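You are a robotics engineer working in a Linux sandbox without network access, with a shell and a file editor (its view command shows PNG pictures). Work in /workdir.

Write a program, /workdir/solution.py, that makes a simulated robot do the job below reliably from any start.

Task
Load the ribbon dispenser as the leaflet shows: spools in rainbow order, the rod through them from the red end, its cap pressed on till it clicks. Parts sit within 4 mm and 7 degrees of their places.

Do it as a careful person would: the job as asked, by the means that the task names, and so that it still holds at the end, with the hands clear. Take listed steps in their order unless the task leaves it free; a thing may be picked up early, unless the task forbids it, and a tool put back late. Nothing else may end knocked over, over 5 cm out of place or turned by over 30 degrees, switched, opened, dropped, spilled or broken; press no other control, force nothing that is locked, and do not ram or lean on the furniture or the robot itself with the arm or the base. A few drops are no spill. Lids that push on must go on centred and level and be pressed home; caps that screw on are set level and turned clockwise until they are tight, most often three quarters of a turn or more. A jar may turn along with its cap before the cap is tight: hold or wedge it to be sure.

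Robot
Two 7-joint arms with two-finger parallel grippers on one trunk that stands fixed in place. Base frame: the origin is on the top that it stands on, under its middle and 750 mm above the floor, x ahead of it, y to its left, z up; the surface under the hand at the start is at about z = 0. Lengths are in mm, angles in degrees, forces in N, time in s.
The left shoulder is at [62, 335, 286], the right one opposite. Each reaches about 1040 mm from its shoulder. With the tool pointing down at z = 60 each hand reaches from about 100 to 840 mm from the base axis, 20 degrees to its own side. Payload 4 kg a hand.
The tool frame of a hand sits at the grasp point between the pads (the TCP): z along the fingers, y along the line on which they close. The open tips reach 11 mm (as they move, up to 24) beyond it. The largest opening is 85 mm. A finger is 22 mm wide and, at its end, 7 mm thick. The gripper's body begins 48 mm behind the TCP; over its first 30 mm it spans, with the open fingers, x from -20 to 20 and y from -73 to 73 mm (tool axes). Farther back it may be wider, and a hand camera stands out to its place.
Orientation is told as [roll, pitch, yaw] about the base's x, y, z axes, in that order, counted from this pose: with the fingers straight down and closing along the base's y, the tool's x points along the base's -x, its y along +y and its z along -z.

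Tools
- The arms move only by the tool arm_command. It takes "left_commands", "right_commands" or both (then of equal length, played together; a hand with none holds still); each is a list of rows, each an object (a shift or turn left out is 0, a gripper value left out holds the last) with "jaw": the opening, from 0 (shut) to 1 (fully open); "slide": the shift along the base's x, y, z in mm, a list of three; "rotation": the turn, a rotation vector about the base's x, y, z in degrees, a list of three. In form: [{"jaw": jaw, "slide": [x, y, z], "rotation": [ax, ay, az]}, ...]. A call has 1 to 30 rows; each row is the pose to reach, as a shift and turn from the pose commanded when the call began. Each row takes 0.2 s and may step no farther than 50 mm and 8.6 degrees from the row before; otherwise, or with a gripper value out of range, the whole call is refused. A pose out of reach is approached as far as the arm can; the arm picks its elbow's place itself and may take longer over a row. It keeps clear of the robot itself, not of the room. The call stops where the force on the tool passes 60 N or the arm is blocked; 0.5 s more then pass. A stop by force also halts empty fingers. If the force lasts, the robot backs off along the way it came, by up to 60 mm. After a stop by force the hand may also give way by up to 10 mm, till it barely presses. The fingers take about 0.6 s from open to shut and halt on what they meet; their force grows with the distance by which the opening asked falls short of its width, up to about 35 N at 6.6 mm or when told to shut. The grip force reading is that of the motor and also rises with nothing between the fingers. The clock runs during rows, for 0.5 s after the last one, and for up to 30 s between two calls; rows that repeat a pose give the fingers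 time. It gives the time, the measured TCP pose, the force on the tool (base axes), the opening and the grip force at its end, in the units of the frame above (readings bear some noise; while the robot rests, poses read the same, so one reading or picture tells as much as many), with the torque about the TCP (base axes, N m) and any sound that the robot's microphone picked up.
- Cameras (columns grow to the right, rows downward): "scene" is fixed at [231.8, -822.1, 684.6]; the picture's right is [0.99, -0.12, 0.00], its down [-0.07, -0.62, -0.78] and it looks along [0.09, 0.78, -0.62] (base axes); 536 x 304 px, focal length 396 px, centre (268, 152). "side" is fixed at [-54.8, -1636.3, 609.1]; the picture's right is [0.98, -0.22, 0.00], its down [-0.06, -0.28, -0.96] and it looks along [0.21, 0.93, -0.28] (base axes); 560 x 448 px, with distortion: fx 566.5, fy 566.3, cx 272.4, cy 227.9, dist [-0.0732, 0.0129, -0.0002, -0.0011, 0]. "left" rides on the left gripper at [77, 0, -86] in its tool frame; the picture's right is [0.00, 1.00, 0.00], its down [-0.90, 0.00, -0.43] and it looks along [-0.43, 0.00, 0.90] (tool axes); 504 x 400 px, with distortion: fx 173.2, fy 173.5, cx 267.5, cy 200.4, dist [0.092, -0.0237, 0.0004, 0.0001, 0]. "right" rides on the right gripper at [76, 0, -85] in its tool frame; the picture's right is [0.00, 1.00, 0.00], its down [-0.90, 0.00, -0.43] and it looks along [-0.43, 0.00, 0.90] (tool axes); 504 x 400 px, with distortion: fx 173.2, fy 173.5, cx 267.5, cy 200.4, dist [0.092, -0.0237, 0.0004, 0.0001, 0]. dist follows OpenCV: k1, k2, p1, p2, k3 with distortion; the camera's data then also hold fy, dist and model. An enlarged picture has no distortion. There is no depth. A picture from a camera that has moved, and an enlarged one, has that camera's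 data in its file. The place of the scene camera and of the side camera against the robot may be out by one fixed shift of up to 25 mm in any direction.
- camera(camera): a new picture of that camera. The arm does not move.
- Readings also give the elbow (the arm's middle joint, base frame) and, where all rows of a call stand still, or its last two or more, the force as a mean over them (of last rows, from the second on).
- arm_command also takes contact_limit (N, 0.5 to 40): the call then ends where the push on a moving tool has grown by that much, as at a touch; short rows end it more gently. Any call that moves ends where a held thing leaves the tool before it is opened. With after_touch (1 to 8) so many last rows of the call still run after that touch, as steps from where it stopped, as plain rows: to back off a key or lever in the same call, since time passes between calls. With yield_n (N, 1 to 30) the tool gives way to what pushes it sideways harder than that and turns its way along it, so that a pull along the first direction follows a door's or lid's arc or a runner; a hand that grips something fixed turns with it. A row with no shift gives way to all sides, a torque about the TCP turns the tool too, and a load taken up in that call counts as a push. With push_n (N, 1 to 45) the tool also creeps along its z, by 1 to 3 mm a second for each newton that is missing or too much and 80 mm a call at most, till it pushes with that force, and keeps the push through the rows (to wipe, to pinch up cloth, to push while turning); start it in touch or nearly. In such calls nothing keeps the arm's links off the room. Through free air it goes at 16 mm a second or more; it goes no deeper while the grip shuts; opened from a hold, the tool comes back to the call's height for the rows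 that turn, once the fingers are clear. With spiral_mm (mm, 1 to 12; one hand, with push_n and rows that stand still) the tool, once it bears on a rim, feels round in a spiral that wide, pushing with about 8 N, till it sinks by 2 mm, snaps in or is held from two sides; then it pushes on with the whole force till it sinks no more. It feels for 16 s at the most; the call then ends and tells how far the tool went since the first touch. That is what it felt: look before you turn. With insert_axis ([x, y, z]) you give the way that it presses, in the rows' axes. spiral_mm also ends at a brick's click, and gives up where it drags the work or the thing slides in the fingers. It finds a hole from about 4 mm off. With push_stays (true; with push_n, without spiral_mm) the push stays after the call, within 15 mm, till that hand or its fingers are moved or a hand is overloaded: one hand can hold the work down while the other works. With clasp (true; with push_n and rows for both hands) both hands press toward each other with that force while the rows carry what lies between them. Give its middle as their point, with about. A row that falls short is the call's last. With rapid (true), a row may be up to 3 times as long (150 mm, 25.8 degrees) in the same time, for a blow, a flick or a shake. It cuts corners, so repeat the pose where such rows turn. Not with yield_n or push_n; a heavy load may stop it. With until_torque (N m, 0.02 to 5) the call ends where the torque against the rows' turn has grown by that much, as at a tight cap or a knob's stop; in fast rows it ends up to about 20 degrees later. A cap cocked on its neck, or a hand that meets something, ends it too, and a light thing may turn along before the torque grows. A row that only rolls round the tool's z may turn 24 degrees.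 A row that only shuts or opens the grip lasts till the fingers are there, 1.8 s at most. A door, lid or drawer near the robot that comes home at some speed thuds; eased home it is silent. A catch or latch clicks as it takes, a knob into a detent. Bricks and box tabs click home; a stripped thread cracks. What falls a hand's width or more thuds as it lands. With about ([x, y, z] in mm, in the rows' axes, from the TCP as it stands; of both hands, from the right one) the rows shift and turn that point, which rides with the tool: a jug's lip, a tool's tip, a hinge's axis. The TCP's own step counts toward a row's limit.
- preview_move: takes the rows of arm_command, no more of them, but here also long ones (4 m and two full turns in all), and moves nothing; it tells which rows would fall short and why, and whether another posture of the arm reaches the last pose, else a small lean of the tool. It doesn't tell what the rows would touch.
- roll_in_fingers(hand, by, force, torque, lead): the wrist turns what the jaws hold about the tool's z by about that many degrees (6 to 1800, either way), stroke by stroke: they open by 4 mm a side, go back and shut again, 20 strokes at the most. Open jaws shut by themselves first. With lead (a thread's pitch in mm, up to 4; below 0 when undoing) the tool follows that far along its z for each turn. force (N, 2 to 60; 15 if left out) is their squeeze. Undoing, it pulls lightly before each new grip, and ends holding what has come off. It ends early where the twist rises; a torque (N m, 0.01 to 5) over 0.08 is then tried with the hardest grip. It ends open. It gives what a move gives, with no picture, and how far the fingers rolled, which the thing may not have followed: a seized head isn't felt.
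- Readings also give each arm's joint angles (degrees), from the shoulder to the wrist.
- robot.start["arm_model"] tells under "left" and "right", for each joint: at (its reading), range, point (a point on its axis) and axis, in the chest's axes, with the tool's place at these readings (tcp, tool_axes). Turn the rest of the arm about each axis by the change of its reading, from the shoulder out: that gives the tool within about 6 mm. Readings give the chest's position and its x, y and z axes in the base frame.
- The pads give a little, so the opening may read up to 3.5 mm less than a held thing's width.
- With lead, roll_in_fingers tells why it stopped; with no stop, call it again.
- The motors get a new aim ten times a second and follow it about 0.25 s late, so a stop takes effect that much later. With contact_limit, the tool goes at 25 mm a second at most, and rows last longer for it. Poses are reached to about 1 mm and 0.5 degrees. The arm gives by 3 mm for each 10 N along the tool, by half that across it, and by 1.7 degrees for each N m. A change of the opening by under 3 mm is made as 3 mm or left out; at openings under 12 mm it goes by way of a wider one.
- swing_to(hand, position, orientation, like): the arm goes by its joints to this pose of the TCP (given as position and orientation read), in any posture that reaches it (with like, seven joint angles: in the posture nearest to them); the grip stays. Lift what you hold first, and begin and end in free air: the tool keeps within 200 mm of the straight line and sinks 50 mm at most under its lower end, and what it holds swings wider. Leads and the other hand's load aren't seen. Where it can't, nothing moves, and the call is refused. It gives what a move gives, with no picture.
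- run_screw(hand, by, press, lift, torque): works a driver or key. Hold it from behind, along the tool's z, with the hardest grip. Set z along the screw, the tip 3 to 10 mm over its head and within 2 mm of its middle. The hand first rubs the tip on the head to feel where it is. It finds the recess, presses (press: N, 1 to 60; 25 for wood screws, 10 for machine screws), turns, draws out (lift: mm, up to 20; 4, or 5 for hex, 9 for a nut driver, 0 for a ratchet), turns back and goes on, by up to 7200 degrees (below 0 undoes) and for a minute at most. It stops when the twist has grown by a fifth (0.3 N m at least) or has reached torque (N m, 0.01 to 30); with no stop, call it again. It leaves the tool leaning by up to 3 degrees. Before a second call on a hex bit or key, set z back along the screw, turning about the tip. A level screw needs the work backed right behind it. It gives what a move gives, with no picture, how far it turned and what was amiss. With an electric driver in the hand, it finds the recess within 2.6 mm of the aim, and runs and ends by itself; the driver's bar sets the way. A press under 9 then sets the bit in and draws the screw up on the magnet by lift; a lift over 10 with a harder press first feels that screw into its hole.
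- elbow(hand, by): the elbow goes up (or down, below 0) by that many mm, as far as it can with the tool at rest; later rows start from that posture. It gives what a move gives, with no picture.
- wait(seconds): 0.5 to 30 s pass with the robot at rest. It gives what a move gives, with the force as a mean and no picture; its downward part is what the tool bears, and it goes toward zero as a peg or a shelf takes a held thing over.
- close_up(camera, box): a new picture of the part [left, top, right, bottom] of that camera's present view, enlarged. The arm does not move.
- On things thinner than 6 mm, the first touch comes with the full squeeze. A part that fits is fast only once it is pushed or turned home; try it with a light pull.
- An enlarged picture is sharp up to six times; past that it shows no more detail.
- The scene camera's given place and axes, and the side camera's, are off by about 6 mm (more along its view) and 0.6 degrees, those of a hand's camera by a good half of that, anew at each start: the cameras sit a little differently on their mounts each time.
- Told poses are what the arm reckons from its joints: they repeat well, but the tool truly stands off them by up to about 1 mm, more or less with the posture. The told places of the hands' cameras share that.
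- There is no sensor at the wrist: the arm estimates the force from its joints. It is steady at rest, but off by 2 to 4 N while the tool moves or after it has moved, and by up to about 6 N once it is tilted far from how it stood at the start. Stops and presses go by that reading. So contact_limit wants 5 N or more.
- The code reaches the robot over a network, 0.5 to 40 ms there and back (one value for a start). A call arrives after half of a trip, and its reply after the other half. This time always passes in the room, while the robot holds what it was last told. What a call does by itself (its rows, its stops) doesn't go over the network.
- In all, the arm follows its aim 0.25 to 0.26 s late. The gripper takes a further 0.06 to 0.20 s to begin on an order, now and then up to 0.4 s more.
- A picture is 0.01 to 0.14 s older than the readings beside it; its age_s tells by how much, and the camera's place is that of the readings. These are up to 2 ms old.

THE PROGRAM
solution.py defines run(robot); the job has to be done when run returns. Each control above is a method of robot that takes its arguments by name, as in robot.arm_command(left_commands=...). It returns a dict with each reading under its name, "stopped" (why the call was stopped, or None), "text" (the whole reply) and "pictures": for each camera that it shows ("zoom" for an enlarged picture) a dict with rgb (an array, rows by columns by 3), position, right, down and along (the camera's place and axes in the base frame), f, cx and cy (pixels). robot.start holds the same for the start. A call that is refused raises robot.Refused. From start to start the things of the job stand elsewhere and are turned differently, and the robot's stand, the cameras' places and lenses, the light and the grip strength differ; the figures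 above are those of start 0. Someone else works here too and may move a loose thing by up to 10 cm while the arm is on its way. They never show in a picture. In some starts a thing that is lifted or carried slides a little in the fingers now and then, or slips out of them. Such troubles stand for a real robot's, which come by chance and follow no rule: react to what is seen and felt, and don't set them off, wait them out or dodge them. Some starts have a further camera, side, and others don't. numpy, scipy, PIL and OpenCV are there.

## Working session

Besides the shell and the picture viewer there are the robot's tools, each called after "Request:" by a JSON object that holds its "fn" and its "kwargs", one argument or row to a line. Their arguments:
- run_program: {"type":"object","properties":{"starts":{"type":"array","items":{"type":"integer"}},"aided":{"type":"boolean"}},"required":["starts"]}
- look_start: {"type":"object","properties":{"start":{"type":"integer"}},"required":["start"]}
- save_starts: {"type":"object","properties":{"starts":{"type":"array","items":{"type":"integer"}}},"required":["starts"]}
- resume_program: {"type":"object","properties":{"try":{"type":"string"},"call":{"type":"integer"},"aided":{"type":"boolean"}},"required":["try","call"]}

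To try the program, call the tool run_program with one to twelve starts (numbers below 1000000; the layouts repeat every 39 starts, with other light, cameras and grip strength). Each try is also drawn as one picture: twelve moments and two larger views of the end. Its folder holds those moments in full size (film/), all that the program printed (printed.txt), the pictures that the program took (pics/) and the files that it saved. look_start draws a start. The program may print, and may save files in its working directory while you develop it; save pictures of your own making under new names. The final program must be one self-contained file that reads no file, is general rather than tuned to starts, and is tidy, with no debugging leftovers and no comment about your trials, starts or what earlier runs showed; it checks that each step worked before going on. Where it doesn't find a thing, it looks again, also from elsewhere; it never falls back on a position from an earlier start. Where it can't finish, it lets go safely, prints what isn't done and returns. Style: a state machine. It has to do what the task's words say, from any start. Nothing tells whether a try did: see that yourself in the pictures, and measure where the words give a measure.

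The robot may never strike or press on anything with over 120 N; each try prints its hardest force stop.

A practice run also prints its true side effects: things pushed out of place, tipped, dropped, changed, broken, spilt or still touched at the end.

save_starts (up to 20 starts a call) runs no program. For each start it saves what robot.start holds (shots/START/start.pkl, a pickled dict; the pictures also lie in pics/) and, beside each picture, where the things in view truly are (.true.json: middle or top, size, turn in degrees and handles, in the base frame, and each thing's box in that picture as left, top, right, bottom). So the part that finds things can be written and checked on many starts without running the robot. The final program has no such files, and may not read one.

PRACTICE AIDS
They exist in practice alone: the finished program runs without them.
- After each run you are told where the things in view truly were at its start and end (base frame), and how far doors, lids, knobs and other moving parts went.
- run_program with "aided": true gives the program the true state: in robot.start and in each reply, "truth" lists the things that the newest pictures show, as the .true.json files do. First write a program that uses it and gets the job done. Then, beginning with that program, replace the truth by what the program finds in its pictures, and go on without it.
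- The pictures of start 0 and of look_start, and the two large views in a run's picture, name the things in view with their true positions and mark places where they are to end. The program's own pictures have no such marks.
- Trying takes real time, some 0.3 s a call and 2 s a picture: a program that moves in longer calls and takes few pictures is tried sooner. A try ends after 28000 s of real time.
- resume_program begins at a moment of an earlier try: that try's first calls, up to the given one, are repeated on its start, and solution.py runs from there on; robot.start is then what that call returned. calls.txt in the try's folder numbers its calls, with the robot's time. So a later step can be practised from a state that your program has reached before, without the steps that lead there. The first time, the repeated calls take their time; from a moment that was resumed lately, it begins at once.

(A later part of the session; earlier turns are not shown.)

```bash
cd /workdir; cat src/g_tactics.py src/c_finding.py
```

```text
# --------------------------------------------------------- grasps and routes

STEPS = (*RAINBOW, "rod", "cap")
WIDTHS = {"dispenser": 80.0, "rod": 24.0, "cap": 24.0, **dict.fromkeys(RAINBOW, 50.0)}
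OPEN_BY, LOOSEN_BY = 20.0, 12.0  # how much wider than a thing the jaws take it and leave it
HOVER = 65.0
EASY, HARD = 7.0, 24.0  # costs; past the latter, a part or the dispenser is better moved first
ROD_TRAVEL = ROD_TIP - KNOB_HALF + 20  # from just before the first hole to its home
ROD_STAGES = (240, 210, 175, 140, 110, 80, 55, 32, 10, -1.5)
CAP_TRAVEL = 30.0
GIVE = 0.7  # mm for each newton by which two arms give when they press on one another

Grasp = namedtuple("Grasp", "load cost")


def round_grasp(name, tilt, side, past_axis, past_middle, cost, sense=1):
    """A grasp across a round thing, by fingers that are tilted so far from its axis.

    Their tips reach so far past its axis and past its middle. The side puts the camera
    towards the nearer end or away from it; the sense tells which end is the nearer.
    """
    sin, cos, tip = np.sin(np.radians(tilt)), np.cos(np.radians(tilt)), finger_reach(WIDTHS[name])
    axis, across = np.array([side * sin, 0, -cos]), np.array([side * cos, 0, sin])
    centre = ((tip * sin + FINGER_HALF * abs(cos) - past_axis) * across
              - (tip * cos + FINGER_HALF * sin - past_middle) * axis)
    return Grasp(Thing(name, aimed(centre, sense * axis, Y)), cost)


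def dispenser_grasp(along, lean, sense):
    """A grasp across the dispenser's width, so far from its middle, with a leaning hand."""
    rotation = turn(lean * Y) @ turn(90 * (1 - sense) * Z) @ TOOL_DOWN
    tips = np.array([along, 0, 11 + FINGER_HALF * abs(rotation[2, 0])])
    tool = make_pose(tips - finger_reach(WIDTHS["dispenser"]) * rotation[:, 2], rotation)
    return Grasp(Thing("dispenser", np.linalg.inv(tool)), (along / 30) ** 2 + abs(lean) / 15)


@lru_cache(maxsize=None)
def grasps(name):
    if name == "dispenser":
        return [dispenser_grasp(*way) for way in product((0, -35, 35), (0, -25, 25), (1, -1))]
    if name == "rod":
        return [round_grasp(name, tilt, side, 10, past_middle, cost + (side < 0), -1)
                for tilt, past_middle, cost in ((90, 8, 0), (60, 8, 0), (105, 2, 3))
                for side in (1, -1)]
    if name == "cap":
        return [round_grasp(name, tilt, side, past_axis, 7.5, cost, sense)
                for tilt, side, past_axis, cost, sense in
                ((45, 1, 17, 0, 1), (60, 1, 17, 1, 1), (30, 1, 17, 1, 1), (45, -1, 17, 4, 1),
                 (45, 1, 10, 3, 1), (75, 1, 10, 3, 1), (45, 1, 10, 3, -1), (45, -1, 10, 4, -1))]
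    return [round_grasp(name, tilt, side, past_axis, 9.3, cost) for tilt, side, past_axis, cost in
            ((60, 1, 11.7, 0), (45, 1, 11.7, 1), (45, -1, 11.7, 2), (30, -1, 11.7, 4),
             (90, 1, 9, 0), (60, 1, 6.5, 5))]


def jaws(name, wider):
    """The balls of a hand that is shut on a thing, and of the same hand opened."""
    fingers = hand_filling(WIDTHS[name] + 3)
    return np.vstack([fingers[fingers[:, 3] < 15], hand_filling(min(WIDTHS[name] + wider, FULL_GAP))])


def holds(load, pose, slant):
    """Tool poses, with costs, that put a round load at a pose with jaws so nearly level."""
    found = []
    for sense in (1, -1)[:1 + (load.name in RAINBOW)]:
        level = aimed(pose[:3, 3], sense * pose[:3, 2], np.cross(Z, pose[:3, 2]) + 0.005 * X)
        for roll in range(0, 360, 15):
            tool = level @ make_pose(rotation=turn(roll * Z)) @ np.linalg.inv(load.pose)
            askew = abs(angle(tool[:3, 1], Z) - 90)
            if askew < slant and tool[2, 2] < -0.2:
                found.append((tool, (askew / 22) ** 2))
    return found


def upward(tool):
    """The steepest way out from between the jaws."""
    return unit(Z - tool[:3, 1] * tool[2, 1])


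def tool_for(tool, load, pose):
    """The tool's pose that takes its load to a pose, a round load with the least turn."""
    if load.name != "dispenser":
        now = tool @ load.pose
        back = load.name in RAINBOW and now[:3, 2] @ pose[:3, 2] < 0
        pose = aimed(pose[:3, 3], pose[:3, 2] * (-1 if back else 1), now[:3, 0])
    return pose @ np.linalg.inv(load.pose)


def release_rise(tool, name):
    """How far above its seat a spool is let go, so that the fingers stay over the walls."""
    hand = placed_balls(tool, jaws(name, LOOSEN_BY))
    return max(5.0, WALL_HEIGHT + 4 - (hand[:, 2] - hand[:, 3]).min())


def crossing(arm, pose):
    """The cost of working so far over on the other arm's side, where it fences that arm in."""
    own, other = (np.linalg.norm(pose[:2, 3] - side.chain.shoulder[:2]) for side in (arm, arm.other))
    return max(own - other - 100, 0) / 20


def resting(name, spot):
    """The poses in which a part may be laid on the table at a spot, the steadiest first."""
    if name == "rod":
        return [aimed(spot + 12 * Z, axis, Z) for axis in circle(1, -8 / ROD_TIP, 12)]
    half, ways = (CAP_HALF, 2) if name == "cap" else (SPOOL_HALF, 1)
    return ([aimed(spot + half * Z, up) for up in (Z, -Z)[:ways]]
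            + [aimed(spot + radius_of(name) * Z, axis) for axis in circle(1, 0, 8)[:4 * ways]])


class Tactics:
    """Works out by which routes the arms can take each part and bring it home."""

    def __init__(self, room, arms):
        self.room, self.arms, self.planner = room, arms, Planner(room, arms)

    def home(self, name):
        return self.room.things["dispenser"].pose @ HOMES[name]

    def picks(self, arm, ways, pose):
        """Options for taking, or leaving, a part at a pose by one of these grasps."""
        name = ways[0].load.name
        routes = [route_by(tool, HOVER * upward(tool), 0, cost=cost + way.cost, load=way.load)
                  for way in ways for tool, cost in holds(way.load, pose, 35 if name == "rod" else 10)]
        return self.planner.options(arm, routes, jaws(name, OPEN_BY), self.room.others(name))

    def seatings(self, arm, load):
        routes = []
        for tool, cost in holds(load, self.home(load.name), 10):
            rise = release_rise(tool, load.name)
            if rise < 13:
                routes.append(route_by(tool, HOVER * Z, rise * Z, cost=cost, load=load))
        return self.planner.options(arm, routes, jaws(load.name, LOOSEN_BY),
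                                    self.room.others(load.name))

    def rod_fits(self, pose, *ignored):
        rod = placed_balls(pose, ROD.filling)[None]
        return self.room.gaps(rod, self.room.others("rod", *ignored), MAST)[:, 1:].min() > 2

    def threadings(self, arm, load):
        home = self.home("rod")
        back = -ROD_TRAVEL * home[:3, 2]
        routes = [route_by(tool, back + 45 * Z, back, 0, HOVER * upward(tool),
                           cost=cost + crossing(arm, shifted(home, back)), load=load)
                  for tool, cost in holds(load, home, 50)
                  if self.rod_fits(shifted(home, back), "dispenser")]
        return self.planner.options(arm, routes, jaws("rod", OPEN_BY), self.room.others("rod"))

    def pressings(self, arm, load, other_balls=None):
        home = self.home("cap")
        back = CAP_TRAVEL * home[:3, 2]
        extra = crossing(arm, home) + crossing(arm.other, self.home("rod"))
        routes = [route_by(tool, back + HOVER * Z, back, 0, cost=cost + extra, load=load)
                  for tool, cost in holds(load, home, 50)]
        return self.planner.options(arm, routes, jaws("cap", OPEN_BY),
                                    self.room.others("cap", "rod"), other_balls)

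    def cappings(self, arm, load):
        """Pairs of options, for pressing the cap on and for holding the knob meanwhile."""
        pairs = []
        if self.pressings(arm, load):
            for brace in self.picks(arm.other, grasps("rod"), self.home("rod"))[::4]:
                postures = np.array([brace.posture, brace.last])
                body = arm.other.body(postures, jaws("rod", OPEN_BY)).reshape(-1, 4)
                pairs += [(press._replace(cost=press.cost + brace.cost), brace)
                          for press in self.pressings(arm, load, body)[:1]]
                if len(pairs) == 3:
                    break
        return sorted(pairs, key=lambda pair: pair[0].cost)

    def fittings(self, arm, load):
        if load.name == "cap":
            return [press for press, _ in self.cappings(arm, load)]
        return self.threadings(arm, load) if load.name == "rod" else self.seatings(arm, load)

    def fetchings(self, name):
        """Options for taking a part; those that cannot bring it home in one go cost more."""
        options = []
        for arm, grasp in product(self.arms, grasps(name)):
            picks = self.picks(arm, [grasp], self.room.things[name].pose)
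            if picks:
                fittings = self.fittings(arm, grasp.load)
                for pick in picks:
                    onward = [fit.cost + travel(pick.posture, fit.posture) for fit in fittings]
                    options += dearer([pick], min([*onward, HARD + EASY]))
        return best_first(options)

    def free_spots(self):
        """Places with room round them, the nearest to the middle of the arms' reach first."""
        spots = lattice(range(120, 640, 65), range(-390, 391, 65), (0,))
        gaps = self.room.gaps(np.pad(spots + 20 * Z, ((0, 0), (0, 1)))[:, None], self.room.others(), MAST)
        spots = spots[(gaps[:, 1:].min(axis=1) >= 50) & self.room.on_table(spots)]
        return spots[np.argsort(np.linalg.norm(spots - 330 * X, axis=1))]

    def set_downs(self, arm, for_good=False):
        """Options for laying a load down, if need be where it can be taken anew and fitted."""
        name, fallback = arm.load.name, []
        fits = [] if for_good else [(fit.cost, taker, grasp)
                                    for taker, grasp in product(self.arms, grasps(name))
                                    for fit in self.fittings(taker, grasp.load)[:1]]
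        enough = min((cost for cost, *_ in fits), default=0) + EASY
        takers = [(taker, [grasp for cost, by, grasp in fits if by is taker and cost < enough])
                  for taker in self.arms]
        spots = self.free_spots()[:16]
        for poses in zip(*(resting(name, spot) for spot in spots)):
            for pose in poses:
                if name != "rod" or self.rod_fits(pose):
                    options = self.picks(arm, [Grasp(arm.load, 0)], shifted(pose, Z))
                    if options and (for_good or any(
                            ways and self.picks(taker, ways, pose) for taker, ways in takers)):
                        return options
                    fallback = fallback or options
        return fallback

    def effort(self, site, steps):
        """The cost of doing these steps with the dispenser at a site; infinite if one can't be done."""
        future, total = Tactics(self.room.imagined(), self.arms), 0.0
        future.room.put("dispenser", site)
        for name in steps:
            least = np.inf
            for grasp, arm in product(grasps(name), self.arms):
                if least > EASY:
                    least = min([least, *(option.cost for option in future.fittings(arm, grasp.load))])
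            total += least
            if np.isinf(total):
                break
            future.room.fit(name, HOMES[name])
        return total

    def sites(self):
        """Free places for the dispenser: near, and with both ends in easy reach, first."""
        now = self.room.things["dispenser"].pose
        spots, yaws = lattice(range(150, 601, 25), range(-300, 301, 25), (0,)), np.arange(-90, 91, 15)
        sites = np.concatenate([make_pose(spots, turn(yaw * Z) @ now[:3, :3]) for yaw in yaws])
        space = np.vstack([DISPENSER.filling, balls(lattice((-160, 160, 190), (0,), (60,)), 35),
                           balls(lattice(range(-420, -160, 30), (0,), (50,)), 10)])
        gaps = self.room.gaps(placed_balls(sites, space),
                              self.room.others("dispenser", *self.room.fitted),
                              np.vstack([MAST, *(arm.chain.column for arm in self.arms)]))
        ends = placed(sites, [-400 * X, -135 * X, 150 * X])
        strain = [(((np.linalg.norm(ends[..., :2] - np.array(
            [arm.chain.shoulder, arm.chain.shoulder, arm.other.chain.shoulder])[:, :2], axis=2)
            - 480) / 200) ** 4).sum(axis=1) for arm in self.arms]
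        costs = (np.min(strain, axis=0) + np.linalg.norm(sites[:, :3, 3] - now[:3, 3], axis=1) / 80
                 + np.abs(yaws).repeat(len(spots)) / 40 + np.exp(-gaps[:, 1:] / 25).sum(axis=1))
        free = (gaps[:, 1:].min(axis=1) > 8) & self.room.on_table(sites[:, :3, 3])
        return sites[free][np.argsort(costs[free])]

    def carryings(self, site):
        """Options for taking the dispenser by its width and carrying it level to a site."""
        now, options = self.room.things["dispenser"].pose, []
        things = self.room.others("dispenser", *self.room.fitted)
        for lift in (15 * Z, 50 * Z):
            way = [now, shifted(now, lift), shifted(site, lift), site]
            stops = stops_along([Route(way, 0, None)], 14)[0]
            gaps = self.room.gaps(placed_balls(stops, DISPENSER.filling), things,
                                  np.vstack([MAST, *(arm.chain.column for arm in self.arms)]))
            if np.all(gaps >= np.minimum(np.minimum(gaps[0], gaps[-1]) - 3, 8)):
                way = np.array([shifted(now, HOVER * Z), *way, shifted(site, HOVER * Z)])
                routes = [Route(way @ np.linalg.inv(grasp.load.pose), grasp.cost, grasp.load)
                          for grasp in grasps("dispenser")]
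                for arm in self.arms:
                    options += self.planner.options(arm, routes, hand_filling(FULL_GAP), things)
                break
        return best_first(options)

    def relocations(self, steps, effort):
        """Options for carrying the dispenser to where the steps take less than this effort."""
        tried, options = [self.room.things["dispenser"].pose], []
        for site in self.sites():
            if all(distance(site, other) + 3 * angle(site[:3, 0], other[:3, 0]) > 60 for other in tried):
                tried.append(site)
                carryings = self.carryings(site)
                there = self.effort(site, steps) if carryings else np.inf
                if there < effort:
                    options += dearer(carryings[:5], 2 * there + len(tried) / 4)
                if len(tried) > (25 if options else 50) or (options and there < EASY * len(steps)):
                    break
        return best_first(options)


# ------------------------------------------------------------- finding things

# Patterns are patches (x from, x to, y from, y to, weight) in a thing's own frame.
PATTERNS = {
    "dispenser": [(-120, 120, -40, 40, 0.2), (-120, 120, -40, -26, 0.15), (-120, 120, 26, 40, 0.15),
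                  (-120, 120, -62, -46, -0.15), (-120, 120, 46, 62, -0.15),
                  (-148, -128, -40, 40, -0.1), (128, 148, -40, 40, -0.1)],
    "rod": [(15, 195, -4, 4, 0.4), (195, 266, -4, 4, 0.3), (15, 195, -36, -8, -0.15),
            (15, 195, 8, 36, -0.15), (200, 266, -20, -8, -0.1), (200, 266, 8, 20, -0.1),
            (-12, 10, -10, 10, -0.12), (272, 292, -5, 5, -0.08)]}
SEARCH_STEP = 4.0
SEARCH_AREA = grid((-200, -660), (312, 300), SEARCH_STEP)


def best_places(name, image, count=3):
    """The upright poses, with their scores, at which a thing's pattern fits a top view best."""
    step, spots = SEARCH_STEP, SEARCH_AREA
    radius = int(np.abs(PATTERNS[name]).max() * 1.08 / step)
    across = (np.indices((2 * radius + 1,) * 2).transpose(1, 2, 0) - radius) * step
    yaws, scores = np.arange(0, 180 if name == "dispenser" else 360, 3), []
    for yaw in yaws:
        x, y = np.moveaxis(across @ turn(yaw * Z)[:2, :2], 2, 0)
        kernel = np.zeros(x.shape, np.float32)
        for x0, x1, y0, y1, weight in PATTERNS[name]:
            patch = ((np.minimum(x - x0, x1 - x) / step + 0.5).clip(0, 1)
                     * (np.minimum(y - y0, y1 - y) / step + 0.5).clip(0, 1))
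            kernel += weight * patch / patch.sum()
        scores.append(cv2.filter2D(image, -1, kernel, borderType=cv2.BORDER_CONSTANT))
    best, turned, places = np.max(scores, axis=0), np.argmax(scores, axis=0), []
    for _ in range(count):
        cell = np.unravel_index(best.argmax(), best.shape)
        places.append((best[cell], make_pose(spots[cell], turn(yaws[turned[cell]] * Z))))
        best[np.linalg.norm(spots - spots[cell], axis=2) < 50] = -1
    return places


def pale_wood_view(pictures, height, covers):
    """A top view of how much paler and yellower than the table each spot at that height is."""
    spots = SEARCH_AREA + height * Z
    total, weights = np.zeros((2, *spots.shape[:2]), np.float32)
    for picture in pictures:
        seen = picture.shows(spots.reshape(-1, 3), covers).reshape(total.shape)
        tones = picture.sample(picture.tones, spots[seen])
        wood = is_wood(tones) & ~has_colour(tones, "orange")
        pale = 0.6 * tones[:, 2] - 6 * (tones[:, 0] + tones[:, 1])
        pale = np.where(wood, pale - np.median(pale[wood]) if wood.any() else 0, 0)
        weight = np.linalg.norm(spots[seen] - picture.eye, axis=1) ** -4
        total[seen] += weight * 1e10 * pale.clip(-0.4, 1.2)
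        weights[seen] += weight * 1e10
    return total / np.maximum(weights, 0.01)


def radius_of(name):
    return CAP_RADIUS if name == "cap" else SPOOL_RADIUS


def blobs(picture, name):
    """The middles of the patches in a thing's colour that are about as big as it on the table."""
    mask = has_colour(picture.tones, name).astype(np.uint8)
    mask = cv2.morphologyEx(mask, cv2.MORPH_OPEN, np.ones((2, 2)))
    _, _, stats, middles = cv2.connectedComponentsWithStats(mask)
    found = []
    for area, middle in zip(stats[1:, cv2.CC_STAT_AREA], middles[1:] - 0.5):
        point = picture.on_level(middle, 17)[0]
        full = np.pi * (radius_of(name) * picture.scale(point)) ** 2
        if max(0.15 * full, 10) < area < 5 * full and picture.shows(point[None])[0]:
            found.append((abs(np.log(area / full)), tuple(middle)))
    return [np.array(middle) for _, middle in sorted(found)[:6]]


def colour_share(picture, thing, covers):
    """The share of a spool or of the cap that shows its colour; None if little is in view."""
    points = placed(thing.pose, thing.shape.paint)
    facing = (unit(picture.eye - points) * (thing.shape.facing @ thing.pose[:3, :3].T)).sum(axis=1)
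    points = points[facing > 0.3]
    seen = picture.shows(points, [cover for cover in covers if cover.name != "rod"], skin=-2.5)
    if seen.sum() < max(15, 0.2 * len(points)):
        return None
    return has_colour(picture.sample(picture.tones, points[seen]), thing.name, shaded=True).mean()


def stands_out(picture, thing, covers):
    """Whether a spool or the cap shows its colour, and a ring round it does not."""
    ring = placed(aimed(thing.position, picture.eye - thing.position),
                  circle(radius_of(thing.name) + 12, 0, 24))
    around = has_colour(picture.sample(picture.tones, ring), thing.name).mean()
    return (colour_share(picture, thing, covers) or 0) > 0.6 and around < 0.2


def resting_poses(picture, name, pixel, heights=()):
    """How a spool or the cap at a pixel may lie: poses, with the freedoms of their fits.

    The first is the way it was laid out; at the given heights it may lie in any way.
    """
    def at(height):
        return picture.on_level(pixel, height)[0]

    half, ways = (CAP_HALF, 2) if name == "cap" else (SPOOL_HALF, 1)
    slide = [9 * X, 9 * Y]
    poses = [(aimed(at(half), up), freedoms(slide)) for up in (Z, -Z)[:ways]]
    poses += [(aimed(at(radius_of(name)), axis), freedoms(slide, [18 * Z]))
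              for axis in circle(1, 0, 12)[:6 * ways]]
    for height, axis in product(heights, [Z, *circle(1, 0, 8)[:4 * ways], *circle(1, 1, 6)]):
        pose = aimed(at(height), axis)
        poses.append((pose, freedoms(9 * np.eye(3), 24 * pose[:3, :2].T)))
    return poses


def label_evidence(pictures, pose, covers):
    """Above zero if the dispenser's label is seen where this pose has it, below if opposite.

    The label, teal with white letters, lacks the redness of the wood.
    """
    evidence = 0.0
    for picture, side in product(pictures, (-1, 1)):
        points = placed(pose, lattice(range(-44, 45, 4), (side * SIDE_OUTSIDE,), (12, 17, 22)))
        facing = unit(picture.eye - points.mean(axis=0)) @ pose[:3, 1] * side
        seen = picture.shows(points, covers)
        if facing * picture.scale(points.mean(axis=0)) > 0.15 and seen.sum() > 25:
            share = (picture.sample(picture.tones, points[seen])[:, 0] < 0.1).mean()
            evidence -= side * seen.mean() * (1.0 if share > 0.6 else -0.4 if share < 0.1 else 0.0)
    return evidence
```

```bash
cd /workdir; cat src/b_picture.py
```

```text
# ------------------------------------------------------------------ pictures

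# A colour is told by its chroma (log red/green, log blue/green): the hue, how far
# the hue may stray, the least and greatest strength, and the least brightness.
Colour = namedtuple("Colour", "hue spread weakest strongest darkest")
COLOURS = {"red": Colour(-8, 17, 0.5, 9, -0.9), "orange": Colour(-55, 13, 0.65, 9, 0.1),
           "yellow": Colour(-86, 13, 0.25, 9, -0.1), "green": Colour(-128, 24, 0.35, 9, -1.2),
           "teal": Colour(182, 22, 0.35, 9, -1.2), "blue": Colour(112, 28, 0.28, 9, -1.2),
           "purple": Colour(50, 20, 0.5, 9, -1.2), "pink": Colour(10, 28, 0.12, 0.55, -0.3)}
TABLE_CHROMA = np.array([0.29, -0.28])


class Lens:
    """What is learnt about one camera: its colour cast and how it sits off its told pose."""

    def __init__(self):
        self.cast, self.table_brightness, self.offset = np.zeros(2), 5.0, np.zeros(6)


def camera_pose(data):
    axes = np.column_stack([data["right"], data["down"], data["along"]])
    return make_pose(data["position"], Rotation.from_matrix(axes).as_matrix())


class Picture:
    """One picture with its camera's geometry and the robot's balls at that moment."""

    def __init__(self, data, lens, robot_balls):
        self.rgb, self.lens, self.robot_balls = np.asarray(data["rgb"]), lens, robot_balls
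        self.size = np.array(self.rgb.shape[1::-1])
        self.focal = np.array([data["f"], data.get("fy", data["f"])], float)
        self.centre = np.array([data["cx"], data["cy"]], float)
        self.bend = np.array(data.get("dist", np.zeros(5)), float)
        self.told, self.correction = camera_pose(data), np.eye(4)

    def pose(self, offset=None):
        offset = self.lens.offset if offset is None else offset
        return self.correction @ self.told @ make_pose(offset[:3], turn(offset[3:]))

    @property
    def eye(self):
        return self.pose()[:3, 3]

    def project(self, points, offset=None):
        """Pixels of points; those behind the camera or far out of view go off the picture."""
        seen = local(self.pose(offset), points)
        x, y = (seen[..., i] / np.maximum(seen[..., 2], 1e-6) for i in (0, 1))
        square = np.minimum(x * x + y * y, 3.5)
        k1, k2, p1, p2, k3 = self.bend
        gain = 1 + square * (k1 + square * (k2 + square * k3))
        x, y = np.clip(x, -9, 9), np.clip(y, -9, 9)
        bent = np.stack([x * gain + 2 * p1 * x * y + p2 * (square + 2 * x * x),
                         y * gain + 2 * p2 * x * y + p1 * (square + 2 * y * y)], axis=-1)
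        return np.where(seen[..., 2:] > 1, bent * self.focal + self.centre - 0.5, -1e4)

    def rays(self, pixels):
        bent = (np.atleast_2d(pixels) + 0.5 - self.centre) / self.focal
        flat = cv2.undistortPoints(bent[:, None], np.eye(3), self.bend)[:, 0]
        return unit(np.column_stack([flat, np.ones(len(flat))])) @ self.pose()[:3, :3].T

    def on_level(self, pixels, height):
        rays = self.rays(pixels)
        return self.eye + rays * (height - self.eye[2]) / np.minimum(rays[:, 2:], -1e-3)

    def scale(self, point):
        """Pixels per mm at a point."""
        return self.focal[0] / max(local(self.pose(), point)[2], 30.0)

    @cached_property
    def robot_range(self):
        """For every fourth pixel, how far away the robot is, where it is in view."""
        columns, rows = np.meshgrid(*(np.arange(1.5, n + 2, 4) for n in self.size))
        rays = self.rays(np.column_stack([columns.ravel(), rows.ravel()])).astype(np.float32)
        centres, radii = self.robot_balls[:, :3] - self.eye, self.robot_balls[:, 3]
        away = np.linalg.norm(centres, axis=1)
        apart = away > radii + 25
        along = rays @ centres[apart].T.astype(np.float32)
        hit = along > np.sqrt(away[apart] ** 2 - (radii[apart] + 1.5) ** 2)
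        ranges = np.where(hit, along, 1e6).min(axis=1).reshape(rows.shape)
        return cv2.erode(ranges.astype(np.float32), np.ones((3, 3)))

    def in_frame(self, pixels, border=2):
        return np.all((pixels >= border) & (pixels < self.size - 1 - border), axis=-1)

    def shows(self, points, things=(), skin=0.4):
        """Which points lie in view, covered neither by the robot nor by the things."""
        pixels = self.project(points)
        seen = self.in_frame(pixels)
        cells = (pixels[seen] // 4).astype(int)
        seen[seen] = (self.robot_range[cells[:, 1], cells[:, 0]]
                      > np.linalg.norm(points[seen] - self.eye, axis=1))
        for thing in things:
            seen[seen] = ~thing.hides(self.eye, points[seen], skin)
        return seen

    @cached_property
    def logs(self):
        return np.log(cv2.GaussianBlur(self.rgb.astype(np.float32), (0, 0), 0.7) + 8)

    @cached_property
    def tones(self):
        """Per pixel: the two chroma values, and the brightness against the table's."""
        chroma = self.logs[..., ::2] - self.logs[..., 1:2] - self.lens.cast
        brightness = self.logs.max(axis=2) - self.lens.table_brightness
        return np.dstack([chroma, brightness]).astype(np.float32)

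    @cached_property
    def shades(self):
        """The picture in which edges are measured."""
        return np.sqrt(cv2.GaussianBlur(self.rgb.astype(np.float32), (0, 0), 0.7) + 8)

    @cached_property
    def edge_field(self):
        """Per pixel, the direction of the edge as a doubled angle, scaled by its clarity."""
        gx, gy = (cv2.Sobel(self.shades, cv2.CV_32F, *order) / 8 for order in ((1, 0), (0, 1)))
        xx, yy, xy = (gx * gx).sum(axis=2), (gy * gy).sum(axis=2), (gx * gy).sum(axis=2)
        return np.dstack([xx - yy, 2 * xy]) / (xx + yy + 0.3 ** 2)[..., None]

    def sample(self, image, points):
        return lookup(image, self.project(points))

    def balance(self):
        """Learns the lens's colour cast from the table in front of the robot."""
        spots = lattice(range(100, 600, 10), range(-450, 450, 10), (0,))
        logs = self.sample(self.logs, spots[self.shows(spots)])
        chroma = logs[:, ::2] - logs[:, 1:2]
        wood = np.linalg.norm(chroma - TABLE_CHROMA, axis=1) < 0.2
        if wood.sum() > 50:
            self.lens.cast = np.median(chroma[wood], axis=0) - TABLE_CHROMA
            self.lens.table_brightness = np.median(logs[wood].max(axis=1))


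def lookup(image, pixels):
    """The image's values at pixels of any array shape, interpolated."""
    flat = np.asarray(pixels, np.float32).reshape(-1, 2)
    padded = np.zeros((len(flat) // 512 + 1, 512, 2), np.float32)
    padded.reshape(-1, 2)[:len(flat)] = flat
    values = cv2.remap(image, padded, None, cv2.INTER_LINEAR, borderMode=cv2.BORDER_REPLICATE)
    return values.reshape(-1, *image.shape[2:])[:len(flat)].reshape(
        pixels.shape[:-1] + image.shape[2:])


def hue_and_strength(tones):
    return (np.degrees(np.arctan2(tones[..., 1], tones[..., 0])),
            np.hypot(tones[..., 0], tones[..., 1]))


def has_colour(tones, name, shaded=False):
    colour = COLOURS["teal" if name == "cap" else name]
    hue, strength = hue_and_strength(tones)
    match = ((np.abs((hue - colour.hue + 180) % 360 - 180) < colour.spread * (1.3 if shaded else 1))
             & (strength > colour.weakest))
    if shaded:
        return match
    return match & (strength < colour.strongest) & (tones[..., 2] > colour.darkest)


def is_wood(tones):
    hue, strength = hue_and_strength(tones)
    return (hue > -68) & (hue < -28) & (strength > 0.29) & (tones[..., 2] > -1.0)


# ----------------------------------------------------------- fitting outlines

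Fit = namedtuple("Fit", "pose quality count")


def moved_by(pose, twist):
    """The pose shifted and turned about its origin by a twist in base axes."""
    return make_pose(pose[:3, 3] + twist[:3], turn(twist[3:]) @ pose[:3, :3])


def freedoms(shifts=(), turns=()):
    """The twists by which a fit may vary a pose; their sizes are the expected errors."""
    return np.array([[*v, 0, 0, 0] for v in shifts] + [[0, 0, 0, *v] for v in turns], float)


def traced(picture, thing, twists, covers):
    """The thing's visible outline: pixels, edge normals and pixel motion per twist."""
    outline = thing.shape.outline(local(thing.pose, picture.eye))
    points, tangents = placed(thing.pose, outline[:, :3]), outline[:, 3:] @ thing.pose[:3, :3].T
    if covers is None:
        seen = picture.in_frame(picture.project(points)) & ~thing.hides(picture.eye, points)
    else:
        seen = picture.shows(points, [thing, *covers])
    points, tangents = points[seen], tangents[seen]
    pixels = picture.project(points)
    normals = unit(picture.project(points + 0.1 * tangents) - pixels)[:, ::-1] * (-1, 1)
    speeds = twists[:, None, :3] + np.cross(np.radians(twists[:, None, 3:]), points - thing.position)
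    return pixels, normals, (picture.project(points + 0.01 * speeds) - pixels) / 0.01


def alignment(field, pixels, normals):
    """How clearly an edge with the given normal runs through each pixel, from -1 to 1."""
    (nx, ny), found = normals.T, lookup(field, pixels)
    return found[..., 0] * (nx * nx - ny * ny) + found[..., 1] * 2 * nx * ny


def best_twist(pictures, traces, freedom_count):
    """Searches, from coarse to fine, for the mix of twists that lays the outline on edges."""
    rng = np.random.default_rng(0)
    mixes = rng.uniform(-1, 1, (1200, freedom_count))
    mixes[0] = 0
    for spread in (0.14, 0.07, 0.035, 0.02):
        scores = np.zeros(len(mixes))
        for picture, (pixels, normals, motion) in zip(pictures, traces):
            if len(pixels):
                few = slice(None, None, len(pixels) // 200 + 1)
                blur = max(0.6, 0.6 * spread * np.linalg.norm(motion, axis=2).mean(axis=1).max())
                field = cv2.GaussianBlur(picture.edge_field, (0, 0), blur)
                moved = pixels[few] + np.tensordot(mixes, motion[:, few], 1)
                scores += alignment(field, moved, normals[few]).mean(axis=1) * len(pixels)
        best = mixes[np.argsort(-scores)[:20]]
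        mixes = np.vstack([best, np.repeat(best, 20, 0) + rng.normal(0, spread, (400, freedom_count))])
    return best[0]


def edge_offsets(picture, pixels, normals, reach):
    """How far along each normal the nearest clear edge lies, and how clear it is."""
    steps = np.linspace(-2 * reach, 2 * reach, 33)
    line = pixels[:, None] + steps[:, None] * normals[:, None]
    profile = sum(lookup(picture.shades, line + k * normals[:, None, ::-1] * (-1, 1))
                  for k in (-1, 0, 1)) / 3
    slope = np.linalg.norm(np.gradient(profile, steps, axis=1), axis=2)
    slope = cv2.GaussianBlur(slope, (7, 1), 0.5 / (steps[1] - steps[0]))
    before, at, after = slope[:, :-2], slope[:, 1:-1], slope[:, 2:]
    clarity = np.where((at >= before) & (at > after), at ** 2 / (at ** 2 + 0.25 ** 2), 0)
    best = np.arange(len(pixels)), (clarity * np.sqrt(at)
                                    * np.exp(-(steps[1:-1] / reach) ** 2)).argmax(axis=1)
    vertex = (after - before)[best] / np.maximum(2 * (2 * at - before - after)[best], 1e-6)
    return steps[1:-1][best[1]] + np.clip(vertex, -1, 1) * (steps[1] - steps[0]), clarity[best]


def fit_outline(pictures, name, pose, twists, covers=(), search=True):
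    """Fits a thing's outline to the pictures' edges.

    Covers are the things that may hide it; None means that it is in the camera's own
    fingers. The quality tells how much of the outline lies along clear edges.
    """
    thing, total = Thing(name, pose), np.zeros(len(twists))
    if search:
        traces = [traced(picture, thing, twists, covers) for picture in pictures]
        total = best_twist(pictures, traces, len(twists))
    for width in (1.6, 1.2, 0.9, 0.7, 0.7):
        thing.pose = moved_by(pose, total @ twists)
        rows, misses, weights, matches = [], [], [], []
        for picture in pictures:
            pixels, normals, motion = traced(picture, thing, twists, covers)
            if len(pixels):
                reach = width * max(1.4, picture.scale(thing.position) * 0.8)
                offsets, clarity = edge_offsets(picture, pixels, normals, reach)
                rows.append((motion * normals).sum(axis=2).T / reach)
                misses.append(offsets / reach)
                weights.append(clarity)
                found = pixels + offsets.clip(-reach, reach)[:, None] * normals
                matches.append(alignment(picture.edge_field, found, normals))
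        if sum(map(len, rows)) < 15:
            return Fit(pose, 0.0, 0)
        rows, misses, weights = np.vstack(rows), np.concatenate(misses), np.concatenate(weights)
        step = np.zeros(len(twists))
        for _ in range(4):
            trust = weights / (1 + ((misses - rows @ step) / 0.5) ** 2) ** 2
            step = np.linalg.solve((rows.T * trust) @ rows + np.eye(len(step)),
                                   (rows.T * trust) @ misses - total)
        total = total + step
    return Fit(moved_by(pose, total @ twists), float(np.concatenate(matches).mean()), len(misses))
```

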